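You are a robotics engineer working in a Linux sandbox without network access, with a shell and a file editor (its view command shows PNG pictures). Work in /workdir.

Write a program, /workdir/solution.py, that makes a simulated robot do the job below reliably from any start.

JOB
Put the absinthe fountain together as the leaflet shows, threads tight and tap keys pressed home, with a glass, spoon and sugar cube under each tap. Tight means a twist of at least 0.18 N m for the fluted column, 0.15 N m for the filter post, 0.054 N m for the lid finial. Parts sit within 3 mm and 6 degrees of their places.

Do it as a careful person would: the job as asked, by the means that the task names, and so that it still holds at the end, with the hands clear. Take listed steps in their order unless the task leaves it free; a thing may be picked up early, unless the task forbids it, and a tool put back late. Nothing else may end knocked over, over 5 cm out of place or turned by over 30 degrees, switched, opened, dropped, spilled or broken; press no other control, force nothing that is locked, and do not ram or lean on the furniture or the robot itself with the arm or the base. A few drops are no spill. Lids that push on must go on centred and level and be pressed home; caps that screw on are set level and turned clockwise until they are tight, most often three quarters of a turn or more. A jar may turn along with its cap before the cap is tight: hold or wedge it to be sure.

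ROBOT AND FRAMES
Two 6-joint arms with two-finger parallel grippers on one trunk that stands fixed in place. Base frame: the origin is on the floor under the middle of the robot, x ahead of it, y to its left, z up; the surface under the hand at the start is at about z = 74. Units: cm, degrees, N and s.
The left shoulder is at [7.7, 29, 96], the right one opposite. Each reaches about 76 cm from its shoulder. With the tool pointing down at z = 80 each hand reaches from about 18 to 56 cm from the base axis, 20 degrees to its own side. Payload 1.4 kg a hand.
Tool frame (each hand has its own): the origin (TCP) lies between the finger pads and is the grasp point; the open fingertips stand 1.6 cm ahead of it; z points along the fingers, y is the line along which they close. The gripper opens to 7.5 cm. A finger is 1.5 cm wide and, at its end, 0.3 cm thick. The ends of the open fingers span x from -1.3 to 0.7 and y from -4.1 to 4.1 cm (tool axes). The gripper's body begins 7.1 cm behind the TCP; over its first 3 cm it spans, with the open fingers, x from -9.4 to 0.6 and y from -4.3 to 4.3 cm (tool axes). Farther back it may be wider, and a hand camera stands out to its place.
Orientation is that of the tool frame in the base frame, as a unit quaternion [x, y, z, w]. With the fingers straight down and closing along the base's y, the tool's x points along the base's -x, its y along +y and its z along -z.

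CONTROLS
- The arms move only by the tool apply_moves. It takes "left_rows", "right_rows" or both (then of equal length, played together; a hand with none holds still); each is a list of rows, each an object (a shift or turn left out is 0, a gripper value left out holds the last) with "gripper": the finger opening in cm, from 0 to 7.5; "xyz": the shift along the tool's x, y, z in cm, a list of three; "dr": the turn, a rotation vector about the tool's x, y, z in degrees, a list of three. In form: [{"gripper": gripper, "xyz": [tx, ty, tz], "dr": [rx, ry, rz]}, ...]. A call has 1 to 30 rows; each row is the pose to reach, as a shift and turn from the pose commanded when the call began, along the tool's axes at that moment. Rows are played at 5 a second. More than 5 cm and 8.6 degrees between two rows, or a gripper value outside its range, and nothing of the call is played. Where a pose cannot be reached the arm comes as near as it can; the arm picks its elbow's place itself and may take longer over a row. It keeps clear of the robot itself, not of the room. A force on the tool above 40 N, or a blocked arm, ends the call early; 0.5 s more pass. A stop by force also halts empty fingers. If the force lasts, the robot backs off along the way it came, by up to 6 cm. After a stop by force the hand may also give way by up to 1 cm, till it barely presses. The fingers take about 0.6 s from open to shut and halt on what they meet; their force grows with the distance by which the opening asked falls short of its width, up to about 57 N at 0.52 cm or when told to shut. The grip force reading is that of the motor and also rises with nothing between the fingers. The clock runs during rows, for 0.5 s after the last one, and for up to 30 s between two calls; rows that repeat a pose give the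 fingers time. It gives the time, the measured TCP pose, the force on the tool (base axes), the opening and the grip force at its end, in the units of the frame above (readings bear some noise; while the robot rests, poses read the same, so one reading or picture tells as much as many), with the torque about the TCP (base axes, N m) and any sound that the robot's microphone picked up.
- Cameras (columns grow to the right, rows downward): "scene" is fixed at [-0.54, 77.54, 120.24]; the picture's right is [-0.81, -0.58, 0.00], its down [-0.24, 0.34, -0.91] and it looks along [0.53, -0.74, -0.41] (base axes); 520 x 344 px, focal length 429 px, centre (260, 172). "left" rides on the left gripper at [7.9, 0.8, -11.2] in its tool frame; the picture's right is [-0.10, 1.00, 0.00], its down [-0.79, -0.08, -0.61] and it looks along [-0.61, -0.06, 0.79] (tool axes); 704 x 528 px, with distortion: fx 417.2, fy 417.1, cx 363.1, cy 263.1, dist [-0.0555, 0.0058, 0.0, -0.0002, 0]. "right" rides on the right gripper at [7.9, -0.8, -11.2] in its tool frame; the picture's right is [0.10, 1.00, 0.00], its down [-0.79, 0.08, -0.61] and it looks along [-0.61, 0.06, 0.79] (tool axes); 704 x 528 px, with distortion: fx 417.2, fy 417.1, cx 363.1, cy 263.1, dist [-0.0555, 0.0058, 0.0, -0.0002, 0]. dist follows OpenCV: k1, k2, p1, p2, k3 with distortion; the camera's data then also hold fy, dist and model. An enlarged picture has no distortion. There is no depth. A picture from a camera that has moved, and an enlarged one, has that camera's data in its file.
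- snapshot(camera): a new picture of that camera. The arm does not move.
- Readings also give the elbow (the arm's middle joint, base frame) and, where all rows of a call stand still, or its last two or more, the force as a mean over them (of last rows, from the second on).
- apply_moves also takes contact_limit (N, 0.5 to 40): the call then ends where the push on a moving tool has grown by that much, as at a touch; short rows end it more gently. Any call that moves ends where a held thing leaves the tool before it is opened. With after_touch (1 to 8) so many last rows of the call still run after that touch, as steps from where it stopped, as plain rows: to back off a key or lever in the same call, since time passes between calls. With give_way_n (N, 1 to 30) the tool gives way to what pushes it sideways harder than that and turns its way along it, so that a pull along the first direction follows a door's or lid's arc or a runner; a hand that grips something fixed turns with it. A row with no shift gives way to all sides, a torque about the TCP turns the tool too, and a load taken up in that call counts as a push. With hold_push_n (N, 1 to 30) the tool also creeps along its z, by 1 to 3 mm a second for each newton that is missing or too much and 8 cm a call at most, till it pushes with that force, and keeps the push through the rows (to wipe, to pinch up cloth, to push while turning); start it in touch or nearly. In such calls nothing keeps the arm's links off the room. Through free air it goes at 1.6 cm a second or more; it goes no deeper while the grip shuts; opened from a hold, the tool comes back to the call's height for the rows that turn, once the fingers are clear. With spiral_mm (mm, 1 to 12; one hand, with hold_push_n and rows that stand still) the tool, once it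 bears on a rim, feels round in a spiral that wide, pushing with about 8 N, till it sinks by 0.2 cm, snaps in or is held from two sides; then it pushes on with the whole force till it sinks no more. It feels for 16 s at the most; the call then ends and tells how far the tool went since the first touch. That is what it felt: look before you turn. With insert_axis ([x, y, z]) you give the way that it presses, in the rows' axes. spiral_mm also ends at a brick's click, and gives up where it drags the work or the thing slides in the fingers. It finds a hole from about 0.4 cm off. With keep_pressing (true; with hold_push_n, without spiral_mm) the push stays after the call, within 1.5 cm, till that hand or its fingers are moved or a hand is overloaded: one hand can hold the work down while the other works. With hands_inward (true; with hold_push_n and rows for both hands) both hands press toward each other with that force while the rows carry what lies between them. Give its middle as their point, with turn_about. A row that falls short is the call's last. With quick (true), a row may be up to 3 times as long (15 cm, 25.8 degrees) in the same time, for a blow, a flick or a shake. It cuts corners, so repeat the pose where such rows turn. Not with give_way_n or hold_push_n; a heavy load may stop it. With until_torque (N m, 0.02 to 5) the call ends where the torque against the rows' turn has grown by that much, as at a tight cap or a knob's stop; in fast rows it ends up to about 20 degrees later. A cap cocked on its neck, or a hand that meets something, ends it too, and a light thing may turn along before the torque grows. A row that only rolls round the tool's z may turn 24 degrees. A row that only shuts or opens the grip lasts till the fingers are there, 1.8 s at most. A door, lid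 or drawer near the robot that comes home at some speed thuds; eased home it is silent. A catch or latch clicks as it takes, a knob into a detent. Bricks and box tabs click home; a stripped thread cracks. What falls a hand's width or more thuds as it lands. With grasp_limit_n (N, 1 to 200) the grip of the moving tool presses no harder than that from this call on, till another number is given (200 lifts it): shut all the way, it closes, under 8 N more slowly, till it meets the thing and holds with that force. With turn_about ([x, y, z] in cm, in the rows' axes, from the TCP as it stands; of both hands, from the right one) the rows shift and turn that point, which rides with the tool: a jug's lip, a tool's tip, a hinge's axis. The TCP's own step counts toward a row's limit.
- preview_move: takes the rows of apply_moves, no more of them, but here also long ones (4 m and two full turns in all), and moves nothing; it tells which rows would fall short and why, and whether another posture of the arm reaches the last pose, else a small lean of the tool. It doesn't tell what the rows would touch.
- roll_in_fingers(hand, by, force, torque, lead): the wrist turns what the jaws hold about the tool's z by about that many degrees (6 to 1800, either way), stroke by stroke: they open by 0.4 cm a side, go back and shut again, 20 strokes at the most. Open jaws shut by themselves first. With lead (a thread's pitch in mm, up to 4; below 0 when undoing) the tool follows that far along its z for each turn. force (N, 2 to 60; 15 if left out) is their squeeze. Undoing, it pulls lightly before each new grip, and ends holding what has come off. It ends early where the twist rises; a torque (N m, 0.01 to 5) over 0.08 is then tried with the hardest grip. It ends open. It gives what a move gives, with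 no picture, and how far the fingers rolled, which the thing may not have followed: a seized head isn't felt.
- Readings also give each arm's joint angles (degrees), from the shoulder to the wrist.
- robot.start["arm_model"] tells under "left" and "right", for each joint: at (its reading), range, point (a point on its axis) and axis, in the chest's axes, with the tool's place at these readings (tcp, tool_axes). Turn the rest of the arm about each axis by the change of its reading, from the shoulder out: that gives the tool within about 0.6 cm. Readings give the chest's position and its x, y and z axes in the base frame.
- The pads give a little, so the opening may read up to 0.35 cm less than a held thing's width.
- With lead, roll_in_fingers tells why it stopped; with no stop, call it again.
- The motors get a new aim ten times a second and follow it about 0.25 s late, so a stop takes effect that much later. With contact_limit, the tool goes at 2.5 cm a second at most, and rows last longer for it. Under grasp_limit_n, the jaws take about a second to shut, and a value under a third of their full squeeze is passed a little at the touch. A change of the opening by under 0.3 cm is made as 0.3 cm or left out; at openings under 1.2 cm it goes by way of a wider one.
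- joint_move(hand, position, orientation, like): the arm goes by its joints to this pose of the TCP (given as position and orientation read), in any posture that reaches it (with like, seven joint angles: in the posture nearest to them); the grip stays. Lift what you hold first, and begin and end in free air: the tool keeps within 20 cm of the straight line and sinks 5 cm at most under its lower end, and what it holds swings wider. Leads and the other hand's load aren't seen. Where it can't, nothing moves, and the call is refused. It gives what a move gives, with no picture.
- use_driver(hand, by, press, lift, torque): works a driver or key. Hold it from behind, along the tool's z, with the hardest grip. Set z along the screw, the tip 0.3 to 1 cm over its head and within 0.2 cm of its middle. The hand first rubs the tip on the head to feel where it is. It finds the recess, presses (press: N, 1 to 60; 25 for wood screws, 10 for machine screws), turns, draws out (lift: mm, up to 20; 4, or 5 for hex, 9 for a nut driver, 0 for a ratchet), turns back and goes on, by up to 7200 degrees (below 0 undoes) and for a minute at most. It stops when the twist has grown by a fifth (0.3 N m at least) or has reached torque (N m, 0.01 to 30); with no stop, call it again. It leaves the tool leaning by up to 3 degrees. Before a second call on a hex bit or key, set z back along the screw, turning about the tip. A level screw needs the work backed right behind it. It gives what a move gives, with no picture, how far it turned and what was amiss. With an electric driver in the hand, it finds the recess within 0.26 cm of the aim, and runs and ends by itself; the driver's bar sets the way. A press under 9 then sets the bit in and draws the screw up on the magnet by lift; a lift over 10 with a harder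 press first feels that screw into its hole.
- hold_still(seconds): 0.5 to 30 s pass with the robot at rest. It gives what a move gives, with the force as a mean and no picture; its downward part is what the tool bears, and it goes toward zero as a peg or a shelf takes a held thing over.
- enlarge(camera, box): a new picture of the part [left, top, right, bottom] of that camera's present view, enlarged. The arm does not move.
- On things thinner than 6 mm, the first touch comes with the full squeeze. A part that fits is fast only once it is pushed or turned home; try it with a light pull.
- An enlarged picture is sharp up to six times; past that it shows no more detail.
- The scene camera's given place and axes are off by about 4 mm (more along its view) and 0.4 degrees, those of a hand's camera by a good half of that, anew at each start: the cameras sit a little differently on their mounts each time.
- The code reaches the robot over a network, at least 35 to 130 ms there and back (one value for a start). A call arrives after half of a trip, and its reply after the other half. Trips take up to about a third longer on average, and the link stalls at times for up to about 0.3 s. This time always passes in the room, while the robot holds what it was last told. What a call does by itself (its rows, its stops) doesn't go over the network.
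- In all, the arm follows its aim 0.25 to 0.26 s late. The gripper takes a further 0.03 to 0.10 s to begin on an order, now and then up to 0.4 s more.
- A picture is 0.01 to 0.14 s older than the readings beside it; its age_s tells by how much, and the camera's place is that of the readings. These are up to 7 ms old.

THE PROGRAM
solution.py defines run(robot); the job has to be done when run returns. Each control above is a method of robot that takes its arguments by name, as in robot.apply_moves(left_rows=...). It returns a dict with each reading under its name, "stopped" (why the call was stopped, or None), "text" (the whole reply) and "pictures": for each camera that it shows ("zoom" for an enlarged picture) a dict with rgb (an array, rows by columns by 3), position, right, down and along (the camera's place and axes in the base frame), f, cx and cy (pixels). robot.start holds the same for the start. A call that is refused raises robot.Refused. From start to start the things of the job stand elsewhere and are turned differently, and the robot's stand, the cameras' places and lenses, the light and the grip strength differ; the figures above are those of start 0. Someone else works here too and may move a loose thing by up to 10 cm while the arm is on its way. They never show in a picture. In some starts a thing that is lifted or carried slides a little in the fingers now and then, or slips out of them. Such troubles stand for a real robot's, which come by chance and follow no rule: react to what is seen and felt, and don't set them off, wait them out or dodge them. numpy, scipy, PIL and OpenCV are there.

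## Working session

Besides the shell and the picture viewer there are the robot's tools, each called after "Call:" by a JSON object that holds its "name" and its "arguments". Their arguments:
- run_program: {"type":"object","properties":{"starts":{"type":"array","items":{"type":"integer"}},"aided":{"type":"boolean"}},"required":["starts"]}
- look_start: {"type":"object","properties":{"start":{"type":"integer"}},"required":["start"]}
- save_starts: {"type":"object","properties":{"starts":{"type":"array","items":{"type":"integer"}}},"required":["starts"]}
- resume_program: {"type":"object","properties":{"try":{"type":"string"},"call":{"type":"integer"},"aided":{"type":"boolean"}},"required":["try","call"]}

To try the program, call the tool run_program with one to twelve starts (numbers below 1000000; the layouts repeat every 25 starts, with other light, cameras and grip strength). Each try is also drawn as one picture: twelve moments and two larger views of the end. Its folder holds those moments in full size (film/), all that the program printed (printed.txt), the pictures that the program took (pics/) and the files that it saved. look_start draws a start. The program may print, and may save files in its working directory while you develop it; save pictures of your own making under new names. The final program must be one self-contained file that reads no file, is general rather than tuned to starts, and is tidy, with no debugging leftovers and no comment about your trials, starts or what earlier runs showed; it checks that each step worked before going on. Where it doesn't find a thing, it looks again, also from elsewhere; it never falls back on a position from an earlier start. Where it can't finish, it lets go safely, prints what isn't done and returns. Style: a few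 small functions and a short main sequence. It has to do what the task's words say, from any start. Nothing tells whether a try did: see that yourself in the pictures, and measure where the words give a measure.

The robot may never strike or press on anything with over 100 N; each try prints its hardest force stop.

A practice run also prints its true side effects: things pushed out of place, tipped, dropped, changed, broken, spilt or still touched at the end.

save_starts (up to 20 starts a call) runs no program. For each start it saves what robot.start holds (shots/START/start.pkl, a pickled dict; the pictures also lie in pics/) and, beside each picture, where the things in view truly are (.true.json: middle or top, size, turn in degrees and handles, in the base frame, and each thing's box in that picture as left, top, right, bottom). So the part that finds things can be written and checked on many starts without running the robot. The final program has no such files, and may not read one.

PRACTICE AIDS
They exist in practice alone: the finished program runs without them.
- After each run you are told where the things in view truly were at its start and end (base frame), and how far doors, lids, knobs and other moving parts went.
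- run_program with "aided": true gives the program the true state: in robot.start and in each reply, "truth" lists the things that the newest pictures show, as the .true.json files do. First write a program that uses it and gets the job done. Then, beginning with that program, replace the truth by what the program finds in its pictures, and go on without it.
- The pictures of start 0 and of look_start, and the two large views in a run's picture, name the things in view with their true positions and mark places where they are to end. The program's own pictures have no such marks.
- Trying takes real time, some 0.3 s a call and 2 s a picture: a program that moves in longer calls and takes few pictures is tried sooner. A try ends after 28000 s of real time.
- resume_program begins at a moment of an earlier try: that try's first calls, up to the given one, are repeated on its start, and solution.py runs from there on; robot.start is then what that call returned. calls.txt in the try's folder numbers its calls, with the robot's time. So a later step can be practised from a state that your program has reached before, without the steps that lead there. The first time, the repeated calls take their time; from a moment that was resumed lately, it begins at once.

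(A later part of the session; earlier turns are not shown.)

```bash
cd /workdir; cat src/k_plan.py src/m_hands.py
```

```text
# ---------------------------------------------------------------- choosing grips

class Hold:
    """One way to hold a part: a tool pose in its axes, with the fingertips `depth` beyond that pose's origin.

    It serves for `use`: "fit" (up to the part's place), "move" (about the table) or "grab" (the same, but it
    may shift the part). The tool leaves it backward or `upward`. It may set the part down leaning by up to `tip`.
    """

    def __init__(self, T, cost, depth, width, squeeze, spare=2.0, upward=False, tip=0, use="fit"):
        self.pose = T @ pose((0.45 * depth - 0.22, 0, depth - 1.6))
        self.cost, self.width, self.squeeze, self.opening = cost, width, squeeze, min(WIDE, width + spare)
        self.upward, self.tip, self.use = upward, tip, use

    def fits(self, opening):
        """Whether fingers that have shut to that opening hold the part."""
        return abs(opening - self.width) < (1.6 if self.use == "grab" else 0.45) and opening > 0.2

    def away(self, T, distance=3.5):
        """The tool's pose T, drawn back from the part."""
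        return rise(distance) @ T if self.upward else rise(0.15 * distance) @ T @ rise(-distance)


PITCHES = (-60, -52, -44, -35, -25, -18, -10, 0, 8, 14, 18, 22, 26, 30, 33, 36, 38, 40, 42, 44, 46, 48, 51, 55, 60, 66, 74, 84,
           96, 108, 118)


def holds(point, pitches, *details, yaws=(0,), leans=(0,), roll=0, cost=0, **more):
    """Holds of a part at one point; pitches gives the least, the best and the greatest, leans turn round its x."""
    low, best, high = pitches
    return [Hold(pose(point, (aside, 0, 0)) @ aimed((0, 0, 0), yaw, pitch, roll),
                 cost + abs(pitch - best) / 50 + abs(wrap(yaw, 90)) / 80 + abs(aside) / 15, *details, **more)
            for pitch in PITCHES if low <= pitch <= high for yaw in yaws for aside in leans]


def grabs(height):
    """Holds of any small part from any side, in the axes of the table under it."""
    return [Hold(aimed(height * UP, yaw, pitch), 3 - pitch / 50, 0.5, 2.4, 8, use="grab")
            for pitch in PITCHES[15:25] for yaw in range(0, 360, 15)]


HOLDS = {
    "foot": holds((0, 0, 2.05), (33, 55, 84), 0.6, 2.6, 25),
    "column": holds((0, 0, 10.5), (0, 44, 60), 0.9, 2.8, 30) + holds((0, 0, 13.5), (14, 44, 66), 0.8, 0.76, 40, cost=4),
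    "knop": holds((0, 0, 1.15), (36, 55, 84), 0.6, 3.2, 15),
    "crosspiece": holds((0, 0, 2.4), (33, 55, 84), 0.7, 3.4, 40, 1.6, yaws=(0, 18, -18, 33, -33))
    + holds((3.4, 0, 2.2), (60, 74, 96), 0.7, 0.7, 50, 1.3, yaws=[180], leans=(20, -20, 38, -38), use="move"),
    "gasket": holds((0, 0, 0.5), (36, 51, 84), 0.3, 3.6, 6),
    "bowl": holds((0, 4.3, 8.4), (14, 36, 51), 1.0, 0.5, 25, 1.8, True, yaws=(0, 180)),
    "post": holds((0, 0, 7.2), (44, 51, 66), 0.5, 2.6, 30, 1.2, True) + holds((0, 0, 7.7), (36, 46, 46), 0.35, 2.6, 30, 1.0, True, cost=1)
    + holds((0, 0, 6.9), (-60, 22, 26), 0.6, 2.6, 30, use="move")
    + holds((0, 0, 6.9), (0, 0, 51), 0.6, 2.6, 30, roll=180, use="move"),
    "lid": holds((0, 0, 3.1), (30, 42, 74), 0.6, 1.8, 35, tip=6),
    "finial": holds((0, 0, 0.7), (-25, 14, 40), 0.6, 2.2, 20, 1.6) + grabs(1.2),
    "key": holds((0, 0, 2.25), (-25, 0, 18), 0.35, 2.3, 30, 1.6, yaws=[90]) + grabs(1.05),
    "saucer": holds((0, 0, 1.6), (33, 40, 74), 0.6, 5.8, 15, 1.4, tip=4),
    "glass": holds((0, 0, 7.5), (14, 22, 40), 1.2, 5.2, 12),
    "spoon": holds((8.2, 0, 0.1), (36, 51, 66), 0.7, 1.2, 20, yaws=[180])
    + holds((9, 0, 0.1), (60, 60, 84), 0.7, 1.3, 20, upward=True, yaws=[180], leans=(0, 12, -12, 22, -22), cost=0.4)
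    + holds((8.2, 0, 0.1), (96, 96, 118), 0.7, 1.2, 20, upward=True, leans=(0, 12, -12, 22, -22), use="move"),
    "sugar": holds((-0.2, 0, 1.3), (33, 38, 74), 0.35, 1.6, 6, 1.6, tip=10) + grabs(1.2),
}
# The turns about their axes that leave things the same; the others are round.
PERIODS = {"crosspiece": 180, "key": 180, "sugar": 90, "spoon": 360}
# The tilts at which parts may be put down on the table, if not just upright.
RESTS = {"post": (0, 91), "column": (0, 90), "finial": (103,), "key": (104,)}
Move = collections.namedtuple("Move", "merit thing arm hold grip place pose")


class Place:
    """A pose for a part in the axes of a base (None: the table); entry is the height at which the two first meet."""

    def __init__(self, base, seat, entry=0.0):
        self.base, self.seat, self.entry = base, seat, entry

    @property
    def pose(self):
        return self.seat if self.base is None else self.base.pose @ self.seat


def best_pose(space, hold, poses, costs, opening, lift):
    """At which of some tool poses it is best to be, to draw back and to lift, as (merit, index); None if at none."""
    q = space.arm.postures(np.array([poses, hold.away(poses), rise(lift) @ poses]))
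    slack, best = space.arm.slack(q).min(0), None
    bounds = 0.7 * np.log((2 + np.clip(slack, 0, 23)) / 25) - 0.004 * abs(q[0, :, 4] - 90) - costs
    for i in sorted(np.flatnonzero(slack > 1), key=lambda i: -bounds[i]):
        room = 1.2
        for posture, width in zip(q[:, i], (opening, opening, hold.width)):
            if room > 0.2 and (best is None or bounds[i] + np.log(room / 1.2) > best[0]):
                room = min(room, space.room(posture, [width]))
        if room > 0.2 and (best is None or bounds[i] + np.log(room / 1.2) > best[0]):
            best = bounds[i] + np.log(room / 1.2), i
    return best


def leaning(shape, hold, angle):
    """A held part, leaning by that angle with the tool and with its lowest point as low as before."""
    T = pose(turn=hold.pose[:3, 1] * angle)
    return rise(-apply(T, shape.cloud)[:, 2].min()) @ T if angle else T


def ground(shape, T):
    """The table under the middle of a thing at T, turned as the thing is."""
    return pose((*apply(T, shape.middle)[:2], TABLE), (0, 0, heading(T[:3, 2 if lean(T) > 30 else 0])))


def ways(spaces, thing, T, choices, lift=2.5, last=False):
    """For each (arm, hold) that can have a thing at about T: the merit, and the thing's pose in T's axes."""
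    out, spins = {}, np.array([spin(turn) for turn in range(0, 360, PERIODS.get(thing.kind, 8))])
    for arm, hold in choices:
        if thing.kind == "post" and hold.use == "fit" and lean(T) > 30:
            continue  # too short a grip to lift it level
        turns = (inv(T) @ ground(thing.shape, T))[None] if hold.use == "grab" else spins
        tips = [0, -0.5, -1] if last and hold.tip else [0]
        poses = np.concatenate([turns @ leaning(thing.shape, hold, tip * hold.tip) for tip in tips])
        best = best_pose(spaces[arm], hold, T @ poses @ hold.pose, (hold.cost - np.repeat(tips, len(turns))) / 2,
                         hold.width + 0.9 if last else hold.opening, lift)
        if best:
            out[arm, hold] = best[0], poses[best[1]]
    return out


def free_places(world, thing):
    """Places where a thing can be put down for a while: on the table, not behind the plinth; a spoon on a glass."""
    others = np.concatenate([apply(t.pose, t.shape.cloud) for t in world.things if t is not thing])
    tree, spots, places = cKDTree(others[:, :2]), table_grid(AREA, 2, 0).reshape(-1, 3), []
    if thing.kind == "spoon":
        glasses = [t for t in world.things if t.kind == "glass" and t not in [u.parent for u in world.things if u is not thing]]
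        places = [Place(glass, thing.place.seat @ spin(turn)) for glass in glasses for turn in range(0, 360, 15)]
        return [p for p in places if np.linalg.norm(others - apply(p.pose, (9, 0, 0)), axis=1).min() > 4]
    beside, before, _ = apply(inv(world.plinth.pose), spots).T
    spots = spots[(world.top.gap(spots) < 0) & (before > 4 - abs(beside)) & (np.linalg.norm(spots - thing.position, axis=1) > 5)]
    reach = np.min([abs(np.linalg.norm((spots - arm.origin[:3, 3])[:, :2], axis=1) - 42) for arm in world.arms], 0)
    worth = np.minimum(tree.query(spots[:, :2])[0], 6) - 0.15 * reach - 0.05 * abs(spots[:, 1])
    for _ in range(14 if thing.kind in RESTS else 24):
        spot = spots[np.argmax(worth)]
        worth[np.linalg.norm(spots - spot, axis=1) < 6] = -99
        places += [Place(None, pose(spot, (0, 0, yaw)) @ rest_pose(thing.kind, tilt)) for tilt in RESTS.get(thing.kind, [0])
                   for yaw in range(0, 360 if tilt else PERIODS.get(thing.kind, 1), 30)]
    return [p for p in places if tree.query(apply(p.seat, thing.shape.cloud[::5])[:, :2])[0].min() > 2]


def lift_of(thing):
    """How far a thing has to be lifted to be free."""
    return thing.place.entry + 0.6 if thing.parent is thing.place.base else 2.5


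def spaces_for(world, touching, ignoring=()):
    return {arm: Space(arm, touching=touching, postures=(), ignoring=ignoring) for arm in world.arms}


def plan_move(world, thing, direct=True, ignoring=()):
    """The first move on a thing's best way to its place, with up to two stops (or at least one) for a new grip."""
    goal, spaces = thing.place, spaces_for(world, [thing], ignoring)
    choices = list(itertools.product(world.arms, HOLDS[thing.kind]))
    start = ways(spaces_for(world, [thing, thing.parent], ignoring), thing, thing.pose, choices, lift_of(thing))
    end = ways(spaces_for(world, [thing, goal.base], ignoring), thing, goal.pose,
               [key for key in choices if key[1].use == "fit"], goal.entry + 0.5, True)
    onward, moves = {key: (value, goal, X) for key, (value, X) in end.items()}, []
    for count in range(3):
        moves += [Move(start[key][0] + value, thing, *key, start[key][1] @ key[1].pose, place, X @ inv(start[key][1]))
                  for key, (value, place, X) in onward.items() if key in start and (direct or count)]
        if count == 2 or not start or any(move.merit > (-3, -8)[count] for move in moves):
            return max(moves, key=lambda move: move.merit, default=None)
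        later = dict(sorted(onward.items(), key=lambda x: -x[1][0])[:24])
        worth = {stop: max((value + later[key][0] - 1.5 for key, (value, _) in ways(spaces, thing, stop.pose, later).items()),
                           default=-99) for stop in free_places(world, thing)}
        wanted, onward = sorted(start, key=lambda key: -start[key][0])[:24], {}
        wanted += [key for key in choices if key[1].use != "grab" and key not in wanted and count == 0]
        for stop in [stop for stop in sorted(worth, key=worth.get, reverse=True)[:24] if worth[stop] > -99]:
            for key, (value, X) in ways(spaces, thing, stop.pose, wanted).items():
                if key not in onward or value + worth[stop] > onward[key][0]:
                    onward[key] = value + worth[stop], stop, X


def next_move(world, thing, direct=True):
    """The next move of a thing toward its place or, if another part is in the way, of that part."""
    move, others = plan_move(world, thing, direct), [t for t in world.loose if t is not thing]
    if move is None or move.merit < -7:
        free = plan_move(world, thing, direct, others)
        if free and others and (move is None or free.merit > move.merit + 2):
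            tools = [thing.pose @ free.grip, free.place.pose @ free.pose @ free.grip]
            tree = cKDTree(np.concatenate([apply(X, shape.cloud) for T in tools for near in (T, free.hold.away(T))
                                           for shape, X in free.arm.bodywork(free.arm.solve(near))]))
            return plan_move(world, min(others, key=lambda t: tree.query(points_of(t))[0].min()), False) or move
    return move


def shut_off(world, thing):
    """Whether the parts that come before a thing will make it hard to reach."""
    earlier = world.loose[:world.loose.index(thing)]
    was = [(t.parent, t.local) for t in earlier]
    for t in earlier:
        t.parent, t.local = t.place.base, t.place.seat
    spaces = spaces_for(world, [thing], [t for t in world.loose if t not in earlier + [thing]])
    found = ways(spaces, thing, thing.pose, itertools.product(world.arms, HOLDS[thing.kind]))
    for t, (parent, local) in zip(earlier, was):
        t.parent, t.local = parent, local
    return bool(earlier) and all(value + hold.cost / 2 < -1.2 for (_, hold), (value, _) in found.items())


def lookouts(arm, point):
    """Tool poses from which the hand's camera sees a point, each with the direction in which it looks."""
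    for yaw, slope, far in itertools.product(range(-120, 121, 15), (12, 25, 40), (26, 34, 42)):
        sight = aimed(point, yaw, slope)[:3, 2]
        T = aimed((0, 0, 0), yaw, slope + 24)
        yield moved(T, point - far * sight - (T @ arm.camera.local)[:3, 3]), sight


def watch(world, worker, point, tools):
    """Takes the other arm out of the way of some tool poses, to where it sees a point from aside of the first."""
    arm, postures = worker.other, [q for q in map(worker.solve, tools) if q is not None]
    space, ahead = Space(arm, postures=postures), unit(point - (tools[0] @ worker.camera.local)[:3, 3])
    solids = [(t.shape, t.pose) for t in world.things if t.kind == "leaflet"] + worker.bodywork(postures[0])
    spots = point + circle(1.2, n=8)[:-1]

    def worth(T):
        q, camera = arm.solve(T), T @ arm.camera.local
        if q is None or arm.slack(q) < 2 or space.room(q) < 4:
            return 0
        seen = arm.camera.lens.project(apply(inv(camera), point))
        hidden = np.any([shape.hides(apply(inv(X), spots), apply(inv(X), camera[:3, 3])) for shape, X in solids], 0)
        sight = point - camera[:3, 3]
        return ((0.1 + norm(np.cross(unit(sight), ahead))) * (1 - hidden.mean()) * (30 / norm(sight)) ** 0.4
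                * (0.6 + 0.4 * norm(unit(sight)[:2])) * (40 < seen[0] < 660 and 40 < seen[1] < 260))

    rated = sorted(((worth(T), T) for T, _ in lookouts(arm, point)), key=lambda x: -x[0])
    if worth(arm.tool.pose) > 0.85 * rated[0][0]:
        return
    for attempt, T in enumerate([T for value, T in rated[:1] + rated[:40:5] if value > 0.3]):
        with contextlib.suppress(Failed):
            return arm.travel(T, 0)
        with contextlib.suppress(Failed):
            world.park(arm if attempt else worker)
    world.park(arm)


# ---------------------------------------------------------------- picking and placing

# How far above their seats the threads and tapers catch.
CATCH = {"column": 0.5, "post": 0.6, "finial": 0.4, "key": 0.5}
SEEN = 0.33


class Lost(Failed):
    """A thing is not where it was believed to be."""


def inspect(world, cameras, thing):
    """Measures a thing and what it stands on; gives how well it fitted."""
    return world.look(cameras, [t for t in (thing.parent, thing) if t in world.things], points_of(thing))[thing]


def reach_for(world, arm, thing, hold, grip):
    """Puts the open fingers round a thing. The tool follows what is seen of its place and heading."""
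    planned, under = thing.pose @ grip, ground(thing.shape, thing.pose)

    def target():
        T = moved(ground(thing.shape, thing.pose) @ inv(under) @ planned, apply(thing.pose, grip[:3, 3]))
        tips = apply(T, [(x, y * hold.opening / 2, 1.6) for x in (0.75, -0.3) for y in (1, -1)])
        return rise(max(0, TABLE + 0.1 - tips[:, 2].min())) @ T

    arm.travel(hold.away(planned), hold.opening)
    if thing.parent is None:
        thing.loosen([0, 0, 2, 0.15, 0.15, 0])
    if inspect(world, [arm.camera, arm.other.camera], thing) < SEEN:
        raise Lost(f"the {thing.kind} is not where it was")
    arm.settle(hold.away(target(), 2), near=0.2, tries=3)
    inspect(world, [arm.camera], thing)
    arm.settle(target(), near=0.12, tries=3)


def pick(world, move):
    """Takes a thing and lifts it."""
    thing, arm, hold, lift = move.thing, move.arm, move.hold, lift_of(move.thing)
    reach_for(world, arm, thing, hold, move.grip)
    arm.hold = hold
    arm.grip(0, hold.squeeze)
    if not hold.fits(arm.opening):
        raise Lost(f"missed the {thing.kind}")
    thing.hand_over(arm.tool)
    thing.loosen([1.5, 1.5, 2, 0.08, 0.15, 0.08])
    arm.held = thing
    arm.glide(rise(lift) @ arm.tool.pose, 0.5)
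    if hold.use != "grab":
        inspect(world, [arm.camera], thing)


def align(world, arm, place, seat, height, near):
    """Brings the held thing to that height over its seat."""
    thing, cameras = arm.held, [arm.camera, arm.other.camera, world.scene]
    for _ in range(5):
        spot, radius = apply(place.pose, place.entry * UP), np.clip(thing.shape.cloud[:, 1].max(), 1.6, 5)
        scores = world.look(cameras, [place.base, thing], np.r_[spot + circle(radius, 2.2, n=12), spot + circle(radius, -1.5, n=12)])
        if scores[thing] < 0.4:
            thing.loosen([6, 6, 6, 0.4, 0.1, 0.4])
            continue
        above, cameras = place.pose @ rise(height) @ seat, cameras[:2]
        miss = apply(inv(above), thing.position)
        if norm(miss[:2]) < near and abs(miss[2]) < 0.2 and norm(turn_of(inv(above) @ thing.pose)) < 1.2:
            return
        arm.settle(above @ inv(thing.local), thing.local[:3, 3], near * 0.7)


def height_over(place, seat, thing):
    return (inv(place.pose) @ thing.pose)[2, 3] - seat[2, 3]


def lower(arm, place, seat, height, push=0, step=0.25):
    """Lowers the held thing to that height over its seat; gives the height that it got to."""
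    arm.slide(place.pose @ rise(height) @ seat @ inv(arm.held.local), step, push)
    return height_over(place, seat, arm.held)


def feel_round(arm, place, seat, radius):
    """Slides the held thing in a spiral over what it rests on, pressing lightly."""
    t = np.linspace(0, 1, 29)[1:]
    height, turns = height_over(place, seat, arm.held) - 0.3, 6 * np.pi * t ** 0.8
    path = [arm.solve(place.pose @ pose((r * np.cos(a), r * np.sin(a), height)) @ seat @ inv(arm.held.local))
            for r, a in zip(radius * np.minimum(0.3 + t, 5 - 5 * t), turns)]
    arm.follow([q for q in path if q is not None])


def insert(world, arm, place, seat):
    """Threads the held thing onto its place, or sets it on it; seat is its pose in the place's axes."""
    thing, entry = arm.held, place.entry
    stop = CATCH.get(thing.kind, 0)
    first, inside = max(entry - 0.7, stop - 0.15), max(entry - 0.35, stop + 0.2)
    arm.travel(place.pose @ rise(entry + 0.5) @ seat @ inv(thing.local))
    thing.loosen([2, 2, 2, 0.15, 0.1, 0.15])
    for _ in range(4):
        align(world, arm, place, seat, entry + 0.35, 0.07)
        for radius in (0.3, 0.55, None):
            if lower(arm, place, seat, first) < inside or entry == 0:
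                if any(lower(arm, place, seat, stop, push, 0.4) < stop + 0.2 for push in ((0.7, 2, 4) if entry else [0])):
                    return
            if radius:
                feel_round(arm, place, seat, radius)
        arm.glide(place.pose @ rise(entry + 0.4) @ seat @ inv(thing.local), 0.4)
        thing.loosen([1, 1, 1, 0.08, 0.06, 0.08])
    raise Failed(f"the {thing.kind} does not go in")


def set_down(arm, T):
    """Sets the held thing down on the table, at that pose."""
    goal = T @ inv(arm.held.local)
    arm.travel(rise(2) @ goal)
    arm.settle(rise(0.5) @ goal, near=0.15, tries=3)
    arm.slide(rise(-0.15) @ goal, 0.2)


def release(arm, base, T):
    """Lets go of the held thing, which is to stay about at T on the base, and draws back."""
    thing, hold = arm.held, arm.hold
    thing.put(base, T, [0.7, 0.7, 2, 0.1, 0.1, 0.15] if base else spread_of(T) * (1, 1, 1, 0.5, 0.5, 1))
    arm.held = None
    arm.follow([arm.tool.angles])
    arm.grip(min(WIDE, arm.opening + 0.9))
    arm.glide(hold.away(arm.tool.pose), 0.7)


def carry(world, move):
    """Makes one planned move."""
    thing, arm, place = move.thing, move.arm, move.place
    goal = place.pose @ move.pose @ move.grip
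    tools = [rise(place.entry) @ goal, goal, thing.pose @ move.grip]
    watch(world, arm, apply(place.pose, place.entry * UP), tools + [move.hold.away(T) for T in tools])
    pick(world, move)
    if place.base is None:
        set_down(arm, place.pose @ move.pose)
    else:
        insert(world, arm, place, move.pose)
    release(arm, place.base, place.seat @ rise(CATCH.get(thing.kind, 0) if place.base else 0))
    if move.hold.use == "grab" or inspect(world, [arm.camera, arm.other.camera], thing) < SEEN:
        raise Lost(f"lost sight of the {thing.kind}")


# ---------------------------------------------------------------- screwing and pressing

# Each thread's pitch, and the squeeze at which the fingers slip only once it is tight.
THREADS = {"column": (0.125, 45), "post": (0.125, 40), "finial": (0.1, 18)}


def plan_strokes(world, thing):
    """The arm, the hold and the widest free arc of headings (clockwise) for turning a part on its thread."""
    spaces, turns, plans = spaces_for(world, [thing, thing.place.base]), np.arange(360, -360, -6), []
    spins = np.array([spin(turn) for turn in turns[:60]])
    for arm, hold in itertools.product(world.arms, [h for h in HOLDS[thing.kind] if h.use == "fit" and h.width > 2]):
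        poses = thing.place.pose @ spins @ hold.pose
        q = arm.postures(np.array([poses, rise(1.2) @ poses, hold.away(rise(1) @ poses)]))
        free = [slack > 4 and spaces[arm].room(posture, [hold.width + 0.8]) > 0.3
                for posture, slack in zip(q[0], arm.slack(q[:2]).min(0))]
        for ok, run in itertools.groupby(range(120), lambda i: free[i % 60]):
            run = list(run)
            cut = max(0, len(run) - 23) // 2
            arc = turns[run[cut:len(run) - cut]]
            if ok and len(arc) > 3 and arm.slack(q[2, run[len(run) // 2] % 60]) > 2:
                plans.append((np.log(len(arc)) + 0.02 * cut - hold.cost / 2, arm, hold, arc))
    if not plans:
        raise Failed(f"can't reach the {thing.kind} to turn it")
    return max(plans, key=lambda plan: plan[0])[1:]


def arc_path(arm, thing, hold, arc):
    path = [arm.solve(thing.pose @ spin(turn) @ hold.pose) for turn in arc]
    if any(q is None for q in path):
        raise Failed(f"can't reach the {thing.kind} to turn it")
    return path


def stroke(arm, thing, hold, arc, squeeze, push):
    """Turns a part through an arc and comes back with open fingers. Gives the twist that was read at its end."""
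    path = arc_path(arm, thing, hold, arc)
    reply = arm.follow(path[1:] + path[-1:], [push] * (len(path) - 2) + [0, 0], 0, True, grasp_limit_n=squeeze)
    width = arm.opening
    arm.follow(path[::-1] + path[:1], 0, hold.width + 0.8, True)
    arm.trim(path[0])
    if not hold.fits(width):
        raise Failed(f"missed the {thing.kind}")
    return reply[arm.name + "_torque"][2]


def screw(world, thing):
    """Turns a part till it has gone all the way down and the fingers have slipped on it for another turn."""
    (pitch, squeeze), place = THREADS[thing.kind], thing.place
    arm, hold, arc = plan_strokes(world, thing)
    tools = [thing.pose @ spin(turn) @ hold.pose for turn in np.roll(np.linspace(arc[0], arc[-1], 5), 3)]
    watch(world, arm, thing.position, tools + [hold.away(T) for T in tools])
    arm.hold = hold
    reach_for(world, arm, thing, hold, spin(arc[len(arc) // 2]) @ hold.pose)
    arm.follow(arc_path(arm, thing, hold, arc[len(arc) // 2::-1]), 0, hold.width + 0.8, True)
    gap, count, resting = height_over(place, np.eye(4), thing), int(np.ceil(300 / (arc[0] - arc[-1]))), 0
    for _ in range(int(2.5 * CATCH[thing.kind] / pitch) + 3):
        for _ in range(count):
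            stroke(arm, thing, hold, arc, squeeze, 1)
            thing.local = rise(-min(max(gap, 0), pitch * (arc[0] - arc[-1]) / 360)) @ thing.local
        thing.put(place.base, rise(height_over(place, np.eye(4), thing)) @ place.seat, [0.3, 0.3, 0, 0.03, 0.03, 0.1])
        inspect(world, [arm.other.camera, arm.camera], thing)
        before, gap = gap, height_over(place, np.eye(4), thing)
        resting = resting + 1 if gap < 0.15 and before - gap < 0.5 * pitch else 0
        if resting == 2:
            arm.follow(arc_path(arm, thing, hold, arc[:len(arc) // 2 + 1]))
            return arm.glide(hold.away(arm.tool.pose), 0.7)
    raise Failed(f"the {thing.kind} does not screw down")


# A key goes home when it is squeezed together with the spout under it.
PINCHES = [Hold(aimed(0.9 * UP, yaw, 0, roll), 0, 0.7, 4.7, 36, 2.4) for yaw in range(0, 180, 10) for roll in (90, -90)]


def press_home(world, key):
    """Presses a key into its tap, and sees that its collar sits on it."""
    options = ways(spaces_for(world, [key, key.parent]), key, key.pose, itertools.product(world.arms, PINCHES), 0)
    if not options:
        raise Failed("can't reach the key to press it")
    (arm, hold), (_, X) = max(options.items(), key=lambda option: option[1][0])
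    tool = key.pose @ X @ hold.pose
    watch(world, arm, key.position, [tool, hold.away(tool)])
    arm.hold = hold
    reach_for(world, arm, key, hold, rise(-0.2) @ X @ hold.pose)
    arm.grip(0, hold.squeeze, rows=6)
    arm.grip(hold.opening)
    arm.glide(hold.away(arm.tool.pose), 0.7)
    key.put(key.parent, rise(0.15) @ key.place.seat, [0.3, 0.3, 3, 0.03, 0.03, 0.2])
    inspect(world, [arm.camera, arm.other.camera], key)
```

```bash
cd /workdir; cat src/h_find.py; cat tools/dev.py tools/trace.py tools/brief.sh tools/ck.py tools/fake.py
```

```text
# ---------------------------------------------------------------- finding the things

CELL = 0.2
AREA = np.array([[12.0, -62.0], [90.0, 56.0]])


def table_grid(area, cell, z):
    """The middles of the cells that cover an area of the table, at a height over it."""
    x, y = np.meshgrid(*(np.arange(a, b, cell) for a, b in area.T), indexing="ij")
    return np.stack([x, y, np.full_like(x, TABLE + z)], -1)


def sample(picture, image, points):
    """An image's values where points of the room show in the picture, and whether they show there."""
    seen = apply(inv(picture.pose), points)
    at = picture.project(seen).astype(np.float32)
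    shown = (seen[..., 2] > 3) & (cv2.remap(picture.free, at, None, cv2.INTER_NEAREST) > 0)
    return cv2.remap(image, at, None, cv2.INTER_LINEAR), shown


def largest(mask):
    count, labels, stats, _ = cv2.connectedComponentsWithStats(mask.astype(np.uint8))
    return labels == (1 + np.argmax(stats[1:, cv2.CC_STAT_AREA]) if count > 1 else -1)


def marble(picture):
    """The largest green patch."""
    r, g, b = cv2.blur(picture.rgb, (3, 3)).astype(np.float32).transpose(2, 0, 1) + 4
    green = ((g > 1.1 * r) & (g > 1.04 * b) & (g * g > 1.22 * r * b)).astype(np.uint8)
    patch = largest(cv2.morphologyEx(green, cv2.MORPH_OPEN, np.ones((5, 5))))
    out = np.zeros(green.shape, np.float32)
    if patch.sum() > 1500:
        cv2.fillConvexPoly(out, cv2.convexHull(np.argwhere(patch)[:, ::-1]), 1)
    return out


def find_plinth(world, pictures):
    """Finds the plinth by its colour, and lets its outline give a first idea of the arms' errors."""
    cells, masks = table_grid(AREA, 1, 1.6), [marble(p) for p in pictures]
    green, shown = np.swapaxes([sample(p, m, cells) for p, m in zip(pictures, masks)], 0, 1)
    share = (green * shown).sum(0) / (shown.sum(0) + 2)
    patch = cells[largest(share > 0.45 * share.max())][:, :2]
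    if len(patch) < 100:
        raise Failed("found no plinth")
    yaw = heading(np.linalg.eigh(np.cov(patch.T))[1][:, 1])
    plinth = Body(world.belief, "plinth", pose((*patch.mean(0), TABLE), (0, 0, yaw % 180)), [0, 0, 6, 3, 3, 0])
    outline = Shape(box((-15, 15), (-5.5, 5.5), (0, 1.6), 0.5, sharp=False), step=2)
    for picture, mask in sorted(zip(pictures, masks), key=lambda x: -x[1].sum() * x[0].pose[2, 3] ** 2):
        if mask.any():
            world.recall(picture.postures)
            picture.find_slopes(mask, 2)
            world.measure(picture, plinth, shape=outline, least=0.25)
            picture.slopes = None
    return plinth


def edge_field(image):
    """How clear an edge is at each place, as a vector at twice its normal's angle."""
    gx, gy = (cv2.Sobel(image, cv2.CV_32F, *d) for d in ((0, 1), (1, 0)))
    xx, yy, xy = (np.einsum("ijk,ijk->ij", a, b) for a, b in ((gx, gx), (gy, gy), (gx, gy)))
    return np.dstack([xx - yy, 2 * xy]) / (xx + yy + 0.25)[..., None]


def ramp(value, low, high):
    return np.clip((value - low) / (high - low), 0, 1)


def rest_pose(kind, tilt=0, height=0):
    """A thing tilted by that much, with its middle over the origin and its lowest point at that height."""
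    T = pose(turn=(tilt, 0, 0))
    middle = apply(T, SHAPES[kind].middle) * bool(tilt)
    return pose((-middle[0], -middle[1], height - apply(T, SHAPES[kind].cloud)[:, 2].min())) @ T


class TopView:
    """What several pictures agree on, as seen from above at some height over the table."""

    LEVELS = np.array([0.2, 0.8, 1.4, 2.0, 3.0, 4.2, 9.0, 10.5, 12.4])

    def __init__(self, pictures, area):
        self.pictures, self.area, self.layers = pictures, area, {}
        self.cells = table_grid(area, CELL, 0)[..., :2]
        self.images = [cv2.GaussianBlur(np.log(p.rgb + np.float32(25)), (0, 0), 0.8) - p.camera.grey for p in pictures]
        r, g, b = self.gather(0.9, lambda image: image).transpose(2, 0, 1)
        self.colours = {"warm": ramp(g - b, 0.06, 0.22) * ramp(r - g, 0.5, 0.3) * ramp(r - g, -0.05, 0.04),
                        "green": ramp(g - r, 0.1, 0.4), "red": ramp(r - g, 0.3, 0.6),
                        "white": ramp(np.minimum(r, b) - 0.5 * abs(r - b), 0.05, 0.3),
                        "grey": ramp(abs(g) / 5 + abs(r - g) + abs(g - b), 0.16, 0.1)}

    def gather(self, z, feature):
        """The weighted mean over the pictures of some feature of their views of a level plane."""
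        cells = table_grid(self.area, CELL, z)
        total = np.zeros_like(feature(np.zeros(cells.shape, np.float32)))
        weights = np.full(cells.shape[:2], 0.2, np.float32)
        for picture, image in zip(self.pictures, self.images):
            eye = picture.pose[:3, 3]
            part = tuple(slice(*np.clip((eye[k] + np.array([-52, 52]) - self.area[0, k]) / CELL, 0, None).astype(int))
                         for k in (0, 1))
            if min(cells[part].shape[:2]) > 2:
                values, shown = sample(picture, image, cells[part])
                far = np.linalg.norm(cells[part] - eye, axis=-1)
                weight = np.float32(shown * np.minimum(1, 42 / far) ** 2 * ramp((eye[2] - TABLE - z) / far, 0.35, 0.65))
                total[part] += feature(values) * weight[..., None]
                weights[part] += weight
        return total / weights[..., None]

    def table(self):
        """The cells on or near the bare table top."""
        return cv2.dilate(cv2.erode(self.colours["grey"], np.ones((9, 9))), np.ones((71, 71))) > 0.5

    def edges(self, z):
        level = self.LEVELS[np.argmin(abs(self.LEVELS - z))]
        if level not in self.layers:
            self.layers[level] = cv2.split(cv2.GaussianBlur(self.gather(level, edge_field), (0, 0), 0.6))
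        return self.layers[level]

    def match(self, shape, rest, colour, yaws):
        """For each cell: how well the shape fits there, and at which yaw."""
        points, runs = shape.edges(apply(inv(rest), 500 * UP))
        points, runs = apply(rest, points), runs @ rest[:3, :3].T
        level = (abs(runs[:, 2]) < 0.5) & (abs(points[:, 2:] - self.LEVELS).min(1) < 0.45)
        some = RNG.permutation(np.flatnonzero(level))[:90]
        inner, outer = footprint(apply(rest, shape.cloud))
        best, turn = np.full(self.cells.shape[:2], -9, np.float32), np.zeros(self.cells.shape[:2])
        for yaw in yaws:
            score = np.zeros_like(best)
            for point, run in zip(apply(spin(yaw), points[some]), runs[some]):
                angle = np.radians(2 * (heading(run) + yaw + 90))
                for field, share in zip(self.edges(point[2]), (np.cos(angle), np.sin(angle))):
                    add_shifted(score, field, point, share / len(some))
            for group, sign in ((inner, 0.5), (outer, -0.5)) if colour else ():
                for point in apply(spin(yaw), group):
                    add_shifted(score, self.colours[colour], point, sign / len(group))
            turn[score > best] = yaw
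            best = np.maximum(best, score)
        return best, turn


def add_shifted(total, field, offset, share):
    """Adds to each cell a share of the field's value at that offset from it."""
    steps = [int(round(d / CELL)) for d in offset[:2]]
    here, there = (tuple(slice(max(0, s * d), max(0, n + min(0, s * d))) for d, n in zip(steps, total.shape)) for s in (-1, 1))
    total[here] += np.float32(share) * field[there]


def footprint(cloud):
    """Some points of the table under a cloud's low part, and some just beside it."""
    cloud = cloud[cloud[:, 2] < 5, :2]
    spots = RNG.uniform(cloud.min(0) - 1.2, cloud.max(0) + 1.2, (1500, 2))
    gaps, spots = cKDTree(cloud).query(spots)[0], np.pad(spots, ((0, 0), (0, 1)))
    return spots[gaps < 0.2][:30], spots[(gaps > 0.55) & (gaps < 1.2)][:30]


# How each kind of thing looks from above: its colour, its yaws, and the tilts and heights at which it rests.
LOOKS = {
    "leaflet": ("white", range(-24, 25, 3), [(0, 0)]), "rack": ("warm", range(0, 360, 6), [(0, 0)]),
    "rest": (None, [], []), "stand": (None, [], []), "spoon": (None, range(0, 360, 5), [(0, 1.5), (0, 0)]),
    "crosspiece": (None, range(0, 180, 3), [(0, 0)]), "gasket": ("red", [0], [(0, 1.4), (0, 0)]),
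    "knop": ("green", [0], [(0, 0)]), "sugar": ("white", range(0, 90, 15), [(0, 0)]),
    "bowl": (None, [0], [(0, 0)]), "glass": (None, [0], [(0, 0)]), "saucer": (None, [0], [(0, 0)]),
    "lid": (None, [0], [(0, 0)]), "foot": (None, [0], [(0, 0)]), "post": ("warm", range(0, 360, 10), [(91, 0)]),
    "finial": ("warm", range(0, 360, 20), [(103, 0)]), "key": ("warm", range(0, 360, 15), [(104, 0)]),
    "column": (None, range(0, 360, 6), [(0, 1.8), (0, 0), (90, 0), (90, 1.4)]),
}
# The things, in the order in which they are sought. Those in one group look alike.
GROUPS = [["leaflet"], ["rack"], ["spoon"] * 2, ["rest"], ["gasket"], ["stand"], ["knop"], ["crosspiece"], ["post"], ["bowl"],
          ["saucer"] * 2, ["sugar"] * 2, ["glass"] * 2, ["finial", "key", "key"], ["foot"], ["lid"], ["column"]]
# Things that are also sought by another that they lie on or under.
HINTS = {"rest": ("spoon", [(0, 2.7, -1.5), (0, -2.7, -1.5)]), "stand": ("gasket", [(0, 0, -1.4)]),
         "column": ("rack", [(7.3, 0, 1.8), (-7.3, 0, 1.8)])}
LOOSE = np.array([0.5, 0.5, 8, 0.5, 0.5, 0.05])


def spread_of(T):
    """How uncertain a resting thing's pose is, when it has just been found."""
    return LOOSE + (lean(T) > 30) * np.array([3, 3, 3, 0, 0, 0.08])


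def points_of(thing):
    return apply(thing.pose, thing.shape.cloud[::len(thing.shape.cloud) // 150 + 1])


def best_views(pictures, shape, T, count):
    """The pictures that show most of a shape from nearest by."""
    points = apply(T, shape.cloud[::len(shape.cloud) // 40 + 1])
    worth = {p: sample(p, p.free, points[None])[1].mean() ** 2 / norm(p.pose[:3, 3] - points.mean(0)) for p in pictures}
    return [p for p in sorted(pictures, key=worth.get, reverse=True)[:count] if worth[p] > 0.4 * max(worth.values())]


def likeness(world, pictures, shape, T, thing=None):
    """How well a shape at about T fits the pictures."""
    A = adjoint(pose(shape.middle) @ moved(inv(T), 0))
    cov, scores = A @ np.diag(np.square(spread_of(T) * 0.7)) @ A.T, []
    for p in best_views(pictures, shape, T, 3):
        blockers = [(t.shape, inv(p.pose) @ t.pose) for t in world.things if t is not thing]
        scores.append(Fit(p, shape, inv(p.pose) @ T, cov, blockers, rounds=2).score)
    return sum(scores) / (len(scores) + 0.2)


def candidates(view, kind, allowed, count):
    """The likeliest poses of a kind of thing, each with its score."""
    (colour, yaws, rests), out = LOOKS[kind], []
    for tilt, height in rests:
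        rest = rest_pose(kind, tilt, height)
        scores, turns = view.match(SHAPES[kind], rest, colour, [0] if kind == "column" and not tilt else yaws)
        scores[~allowed] = -9
        least = 0.55 * scores.max()
        for _ in range(count):
            cell = np.unravel_index(np.argmax(scores), scores.shape)
            if scores[cell] < least:
                break
            for yaw in range(0, 360, 30) if kind in ("key", "finial") else [0]:
                out.append((scores[cell], pose((*view.cells[cell], TABLE), (0, 0, turns[cell] + yaw)) @ rest))
            scores[np.linalg.norm(view.cells - view.cells[cell], axis=-1) < 2.5] = -9
    return out


def free_cells(view, things):
    """The cells that none of the things stands on."""
    taken = np.zeros(view.cells.shape[:2], np.uint8)
    for thing in things:
        points = apply(thing.pose, thing.shape.cloud)
        outline = cv2.convexHull(((points[:, 1::-1] - view.area[0, ::-1]) / CELL).astype(np.int32))
        cv2.fillConvexPoly(taken, outline, 1)
    return cv2.dilate(taken, np.ones((3, 3))) == 0


def seek(world, view, kinds, allowed):
    """The best places for some things, as (kind, pose, likeness)."""
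    allowed = allowed & free_cells(view, [t for t in world.things if t.kind != {"spoon": "rest", "gasket": "stand"}.get(kinds[0])])
    options = [(score, kind, T) for kind in set(kinds) for score, T in candidates(view, kind, allowed, len(kinds) + 1)]
    clue, offsets = HINTS.get(kinds[0], (None, []))
    options += [(0.2, kinds[0], t.pose @ pose(p)) for t in world.things if t.kind == clue for p in offsets]
    rated = [(likeness(world, view.pictures, SHAPES[kind], T), score, kind, T) for score, kind, T in options]
    found, wanted = [], list(kinds)
    for fit, score, kind, T in sorted(rated, key=lambda x: -x[0] - 0.5 * x[1]):
        middle = apply(T, SHAPES[kind].middle)
        if kind in wanted and all(norm(middle - apply(other, SHAPES[k].middle)) > 2 for k, other, _ in found):
            wanted.remove(kind)
            found.append((kind, T, fit))
    return found


def refine(world, pictures, things, count=5):
    """Measures things in the pictures that show them best."""
    views = {thing: best_views(pictures, thing.shape, thing.pose, count) for thing in things}
    for picture in pictures:
        world.recall(picture.postures)
        for thing in things:
            if picture in views[thing]:
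                world.measure(picture, thing, 0.4)


def table_top(things):
    """The part of the table that the things stand on."""
    spots = np.concatenate([apply(t.pose, t.shape.cloud[::9]) * (1, 1, 0) for t in things])
    return Hull(np.r_[spots, spots + 200 * UP], 50)


def take_stock(world, pictures):
    """Finds all the things in the survey's pictures, and by them the errors of the arms and cameras."""
    for picture in pictures:
        world.place(picture)
    plinth = world.plinth = find_plinth(world, pictures)
    world.things.append(plinth)
    refine(world, pictures, [plinth], len(pictures))
    cells = table_grid(plinth.position[:2] + [[-20], [20]], 1, 0)
    for picture in pictures:
        world.place(picture)
    for arm in world.arms:
        samples = [sample(p, p.rgb, cells) for p in pictures if p.camera is arm.camera]
        arm.camera.grey = np.log(np.median(np.concatenate([rgb[shown] for rgb, shown in samples]), 0) + 25).astype(np.float32)
    view = TopView(pictures, AREA)
    table = view.table()
    for kinds in GROUPS:
        allowed = table & (view.cells[..., 0] > plinth.position[0]) if kinds == ["leaflet"] else table
        for kind, T, _ in seek(world, view, kinds, allowed):
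            thing = Body(world.belief, kind, T, np.zeros(6))
            thing.put(None, T, spread_of(T))
            world.things.append(thing)
    refine(world, pictures, world.things[1:])
    world.top = table_top(world.things)
    world.look([world.scene], [plinth], points_of(plinth))


def find_again(world, thing):
    """Looks for a thing round the place where it was last known, then all over the table. Other parts that have
    gone from their places are sought with it."""
    for spot in (ground(thing.shape, thing.pose)[:3, 3], None):
        pictures = world.survey(spot)
        for picture in pictures:
            world.place(picture)
        shown = [t for t in world.loose if t is not thing and best_views(pictures, t.shape, t.pose, 3)[2:]]
        missing = [thing] + [t for t in shown if likeness(world, pictures, t.shape, t.pose, t) < 0.3]
        view, found = TopView(pictures, AREA), []
        for part in missing:
            near = np.linalg.norm(view.cells - part.position[:2], axis=-1) < (99 if spot is None and part is thing else 16)
            world.things.remove(part)
            for _, T, fit in seek(world, view, [part.kind], view.table() & near):
                if fit > 0.4:
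                    part.put(None, T, spread_of(T))
                    found.append(part)
            world.things.append(part)
        refine(world, pictures, found)
        if thing in found:
            return
    raise Failed(f"can't find the {thing.kind}")
exec(open('/workdir/tools/lib.py').read())
import traceback, io
DEV=dict(calls=0,pics=0,log=None,t0=time.time(),rt=0,truth=None,save=True,last=None,names=[])
def log(*a):
    if DEV['log'] is None: DEV['log']=open('log.txt','w')
    print('[%d]'%DEV['calls'],*a,file=DEV['log'],flush=True)
class Rec:
    def __init__(s,robot): s.r=robot; s.start=robot.start; s.Refused=robot.Refused
    def __getattr__(s,n):
        def f(**k):
            t=time.time()
            try: r=getattr(s.r,n)(**k)
            finally: DEV['calls']+=1; DEV['rt']+=time.time()-t
            if 'truth' in r: DEV['truth']=r['truth']['things'] if isinstance(r['truth'],dict) else r['truth']
            if n in('snapshot','enlarge'):
                DEV['pics']+=1
                for t in DEV['truth'] or []:
                    if t['name'] not in KIND or t['name'] in DEV['names']: log('  TRUTH',t['name'],t['centre'],t['size'],t['yaw'],t['tilt'],t['foot_top_z'])
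            else:
                DEV['last']=r
                for line in r['text'].splitlines():
                    if any(w in line.lower() for w in('sound','heard','click','thud','crack','stopp')): log('TEXT',line)
            return r
        return f
class Pick(pickle.Pickler):
    def persistent_id(s,o):
        if isinstance(o,Shape): return ([k for k,v in SHAPES.items() if v is o]+['none'])[0]
        if isinstance(o,Rec): return 'robot'
class Unp(pickle.Unpickler):
    def persistent_load(s,k): return s.robot if k=='robot' else SHAPES.get(k)
    def find_class(s,m,n): return globals()[n] if n in ('World','Arm','Body','Joints','Filter','Picture','Place','Hold','Hull') else super().find_class(m,n)
def checkpoint(w,name):
    import types
    m=sys.modules.setdefault(World.__module__,types.ModuleType(World.__module__))
    for c in(World,Arm,Body,Joints,Filter,Picture,Place,Hold,Hull): setattr(m,c.__name__,c)
    key=tuple(round(float(v),2) for a in('left','right') for v in DEV['last'][a+'_position'])
    with open('ck_%s_%d.pkl'%(name,DEV['calls']),'wb') as f: pickle.dump((key,DEV['calls'],DEV['last']['time_s']),f); Pick(f).dump(w)
    log('CHECKPOINT',name); print('ck',name,DEV['calls'],end='; ')
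def resume(robot):
    key=np.array([v for a in('left','right') for v in robot.start.get(a+'_position',[0]*3)])
    for p in sorted(glob.glob('/workdir/runs/*/ck_*.pkl'),reverse=True):
        with open(p,'rb') as f:
            k,n,t=pickle.load(f)
            if abs(key-k).max()<.05:
                u=Unp(f); u.robot=robot; w=u.load(); DEV['calls']=n; DEV['last']=robot.start; print('resumed',p[14:]); return w
    raise SystemExit('no checkpoint')
def mark(w,name):
    r=w.robot.hold_still(seconds=.5)
    for a in w.arms: a.sense(r)
    checkpoint(w,name)
_measure=World.measure
def measure(w,picture,thing,*a,**k):
    before=inv(picture.camera.pose)@thing.pose
    fit=_measure(w,picture,thing,*a,**k)
    if not hasattr(picture,'free') and DEV['save']:
        if not hasattr(picture,'im'): picture.im=bgr(picture); picture.n=DEV['calls']; picture.fits=[]
        bl=w.blockers(picture.camera,thing)
        px=visible_edges(picture,thing.shape,fit.pose,bl)[0]
        for u in px: cv2.circle(picture.im,tuple((u*16).astype(int)),22,(0,255,0) if fit.used else (0,0,255),-1,cv2.LINE_AA,4)
        os.makedirs('ov',exist_ok=True); cv2.imwrite('ov/%04d.jpg'%picture.n,picture.im)
        d=apply(fit.pose,thing.shape.middle)-apply(before,thing.shape.middle)
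        log('  see',picture.camera.kind,thing.kind,'%.2f n=%d'%(fit.score,fit.count),'shift',d,'turn %.1f'%norm(fit.twist[:3]))
        picture.fits.append((thing.kind,fit.pose,fit.score,[(t.kind,inv(picture.camera.pose)@t.pose) for t in w.things if t is not thing],[T for s,T in bl[-11:]]))
        with open('ov/%04d.pkl'%picture.n,'wb') as f: pickle.dump(dict(f=picture.f,centre=picture.centre,warp=picture.warp,cam=picture.camera.kind,pose=picture.camera.pose,fits=picture.fits,jpg=cv2.imencode('.jpg',picture.rgb,[1,95])[1]),f)
    return fit
World.measure=measure
def traced(name,show=lambda *a,**k:''):
    owner,attr=(globals()[name.split('.')[0]],name.split('.')[1]) if '.' in name else (None,name)
    f=getattr(owner,attr) if owner else globals()[attr]
    def g(*a,**k):
        try: r=f(*a,**k)
        except Failed as e: log(attr,'FAILED',e); raise
        log(attr,show(r,*a,**k)); return r
    setattr(owner,attr,g) if owner else globals().__setitem__(attr,g)
def miss(arm,goal): return 'miss %s %.1fdeg'%(arm.tool.pose[:3,3]-goal[:3,3],norm(turn_of(inv(goal)@arm.tool.pose)))
traced('Arm.slide',lambda r,arm,goal,*a,**k:'%s %s %s F%s'%(arm.name,miss(arm,goal),a,np.array(r[arm.name+'_ft_force'])))
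traced('Arm.travel',lambda r,arm,goal,*a,**k:'%s to %s %s'%(arm.name,goal[:3,3],miss(arm,goal)))
traced('Arm.grip',lambda r,arm,*a,**k:'%s %s -> %.2f %.1fN'%(arm.name,a,arm.opening,DEV['last'][arm.name+'_grasp_force']))
for _f in sorted(glob.glob('/workdir/tools/trace*.py')): exec(open(_f).read())
def begin(robot):
    robot=Rec(robot)
    if robot.start.get('time_s',1)>0: return resume(robot)
    w=World(robot); w.wake(); pics=w.survey(); take_stock(w,pics)
    r=robot.hold_still(seconds=.5)
    for a in w.arms: a.sense(r)
    assign_places(w)
    checkpoint(w,'stock'); return w
def guard(f):
    def run(robot):
        try: f(begin(robot))
        except Failed as e: print('FAILED',e); log(traceback.format_exc())
        print('calls',DEV['calls'],'pics',DEV['pics'],'real %.0f robot %.0f'%(time.time()-DEV['t0'],DEV['rt']))
    return run
def get(w,kind): return [t for t in w.things if t.kind==kind][0]
traced('lower',lambda r,arm,place,seat,h,*a:'to %.2f %s got %.2f lateral %s'%(h,a,r,(inv(place.pose@seat)@arm.held.pose)[:2,3]))
traced('feel_round',lambda r,arm,place,seat,rad:'%.2f got %.2f lateral %s'%(rad,height_over(place,seat,arm.held),(inv(place.pose@seat)@arm.held.pose)[:2,3]))
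traced('align',lambda r,w,arm,place,seat,h,near:'%s'%untwist(inv(place.pose@rise(h)@seat)@arm.held.pose))
def show(p): return 'NONE' if p is None else '%s %s %s pitch %.0f merit %.1f to %s'%(p.thing.kind,p.arm.name,p.hold.use,np.degrees(np.arcsin(-p.hold.pose[2,2])),p.merit,'goal' if p.place is p.thing.place else p.place.pose[:3,3])
traced('plan_move',lambda r,*a,**k:show(r))
traced('carry',lambda r,w,m:'%s off %s'%(m.thing.kind,untwist(inv(m.place.pose)@m.thing.pose)))
traced('plan_strokes',lambda r,w,t:'%s pitch %.0f arc %s'%(r[0].name,np.degrees(np.arcsin(-r[1].pose[2,2])),r[2][[0,-1]]))
traced('stroke',lambda r,arm,t,*a:'Tz %.2f h %.3f'%(r,height_over(t.place,np.eye(4),t)))
traced('find_again',lambda r,w,t:'%s at %s lean %.0f'%(t.kind,t.position,lean(t.pose)))
_pick=pick
def pick(w,m):
    b=m.arm.bias.copy(); g=Arm.glide; st={}
    def glide(s,*a):
        st['b']=s.bias.copy(); g(s,*a)
    Arm.glide=glide
    try: _pick(w,m)
    finally: Arm.glide=g
    arm=m.arm; d=(arm.bias-st['b']); d=d+np.clip(d*7/3,-.21,.21); L=levers(arm.side,arm.tool.angles,apply(arm.held.local,arm.held.shape.middle))@UP/100/STIFFNESS
    log('weight',m.thing.kind,'%.2f'%(WEIGHTS.get(m.thing.kind,0)+(L*d/DEAD_BAND**2).sum()/(L*L/DEAD_BAND**2).sum()),'in hand off',untwist(m.grip@m.thing.local))
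#!/bin/bash
# brief.sh RUN [from] [to]
awk -F'[][]' -v a=${2:-0} -v b=${3:-99999} '$2>=a && $2<=b' runs/$1/log.txt | grep -E "weight|lower|feel|carry |TEXT|FAILED|strokes|stroke |grip |find_again|press|CHECK" | grep -v "^ " | cut -c1-130 | sed -E 's/lower to //; s/lateral //; s/^\[[0-9]+\] stroke Tz ([-0-9.]+) h ([-0-9.]+)[0-9]/\1:\2/; s/\(([0-9]\.[0-9]{2})[0-9]+/(\1/; s/  +/ /g' | paste -sd'|' | sed 's/CHECKPOINT \([a-z]*\)|/CK \1\n/g'
exec(open('/workdir/tools/dev.py').read())
DEV['log']=sys.stdout
def load(pat):
    p=sorted(glob.glob('/workdir/runs/'+pat))[-1]
    with open(p,'rb') as f:
        pickle.load(f); u=Unp(f); u.robot=None; return u.load()
# offline stand-ins: arms jump along planned routes, nothing is measured
exec(open('/workdir/tools/ck.py').read())
def jump(arm,q,opening=None):
    arm.tool.sense(arm.tool.reading_for(q)); arm.tool.sense(arm.tool.reading_for(q))
    if opening is not None: arm.opening=opening
def travel(arm,goal,opening=None,speed=4.):
    sp=Space(arm,opening); t=time.time(); q=arm.solve(goal)
    try: out,rest=sp.route(goal,speed)
    except Failed as e:
        print('  ROUTE FAILED',arm.name,e,'from',arm.tool.pose[:3,3],arm.tool.angles,'to',goal[:3,3],q)
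        if q is not None: print('  exits goal',[(round(c),round(float(r),1)) for c,_,r in sp.exits(goal,q,4,sp.openings[-1])],'start',[(round(c),round(float(r),1)) for c,_,r in sp.exits(arm.tool.pose,arm.tool.angles,4,sp.openings[0])])
        raise
    jump(arm,rest[-1],opening)
Arm.travel=travel
def fake_carry(w,move):
    thing, arm, place = move.thing, move.arm, move.place
    goal = place.pose @ move.pose @ move.grip
    tools = [rise(place.entry) @ goal, goal, thing.pose @ move.grip]
    watch(w, arm, apply(place.pose, place.entry * UP), tools + [move.hold.away(T) for T in tools])
    T=thing.pose@move.grip; arm.travel(move.hold.away(T),move.hold.opening); lift=lift_of(thing)
    thing.parent,thing.local=arm.tool,inv(move.grip); arm.held=thing; jump(arm,arm.solve(rise(lift)@T),move.hold.width)
    arm.travel(rise(place.entry+.5 if place.base else 2)@goal)
    arm.held=None; thing.parent,thing.local=place.base,place.seat; jump(arm,arm.solve(move.hold.away(goal)),min(WIDE,move.hold.width+.9))
```

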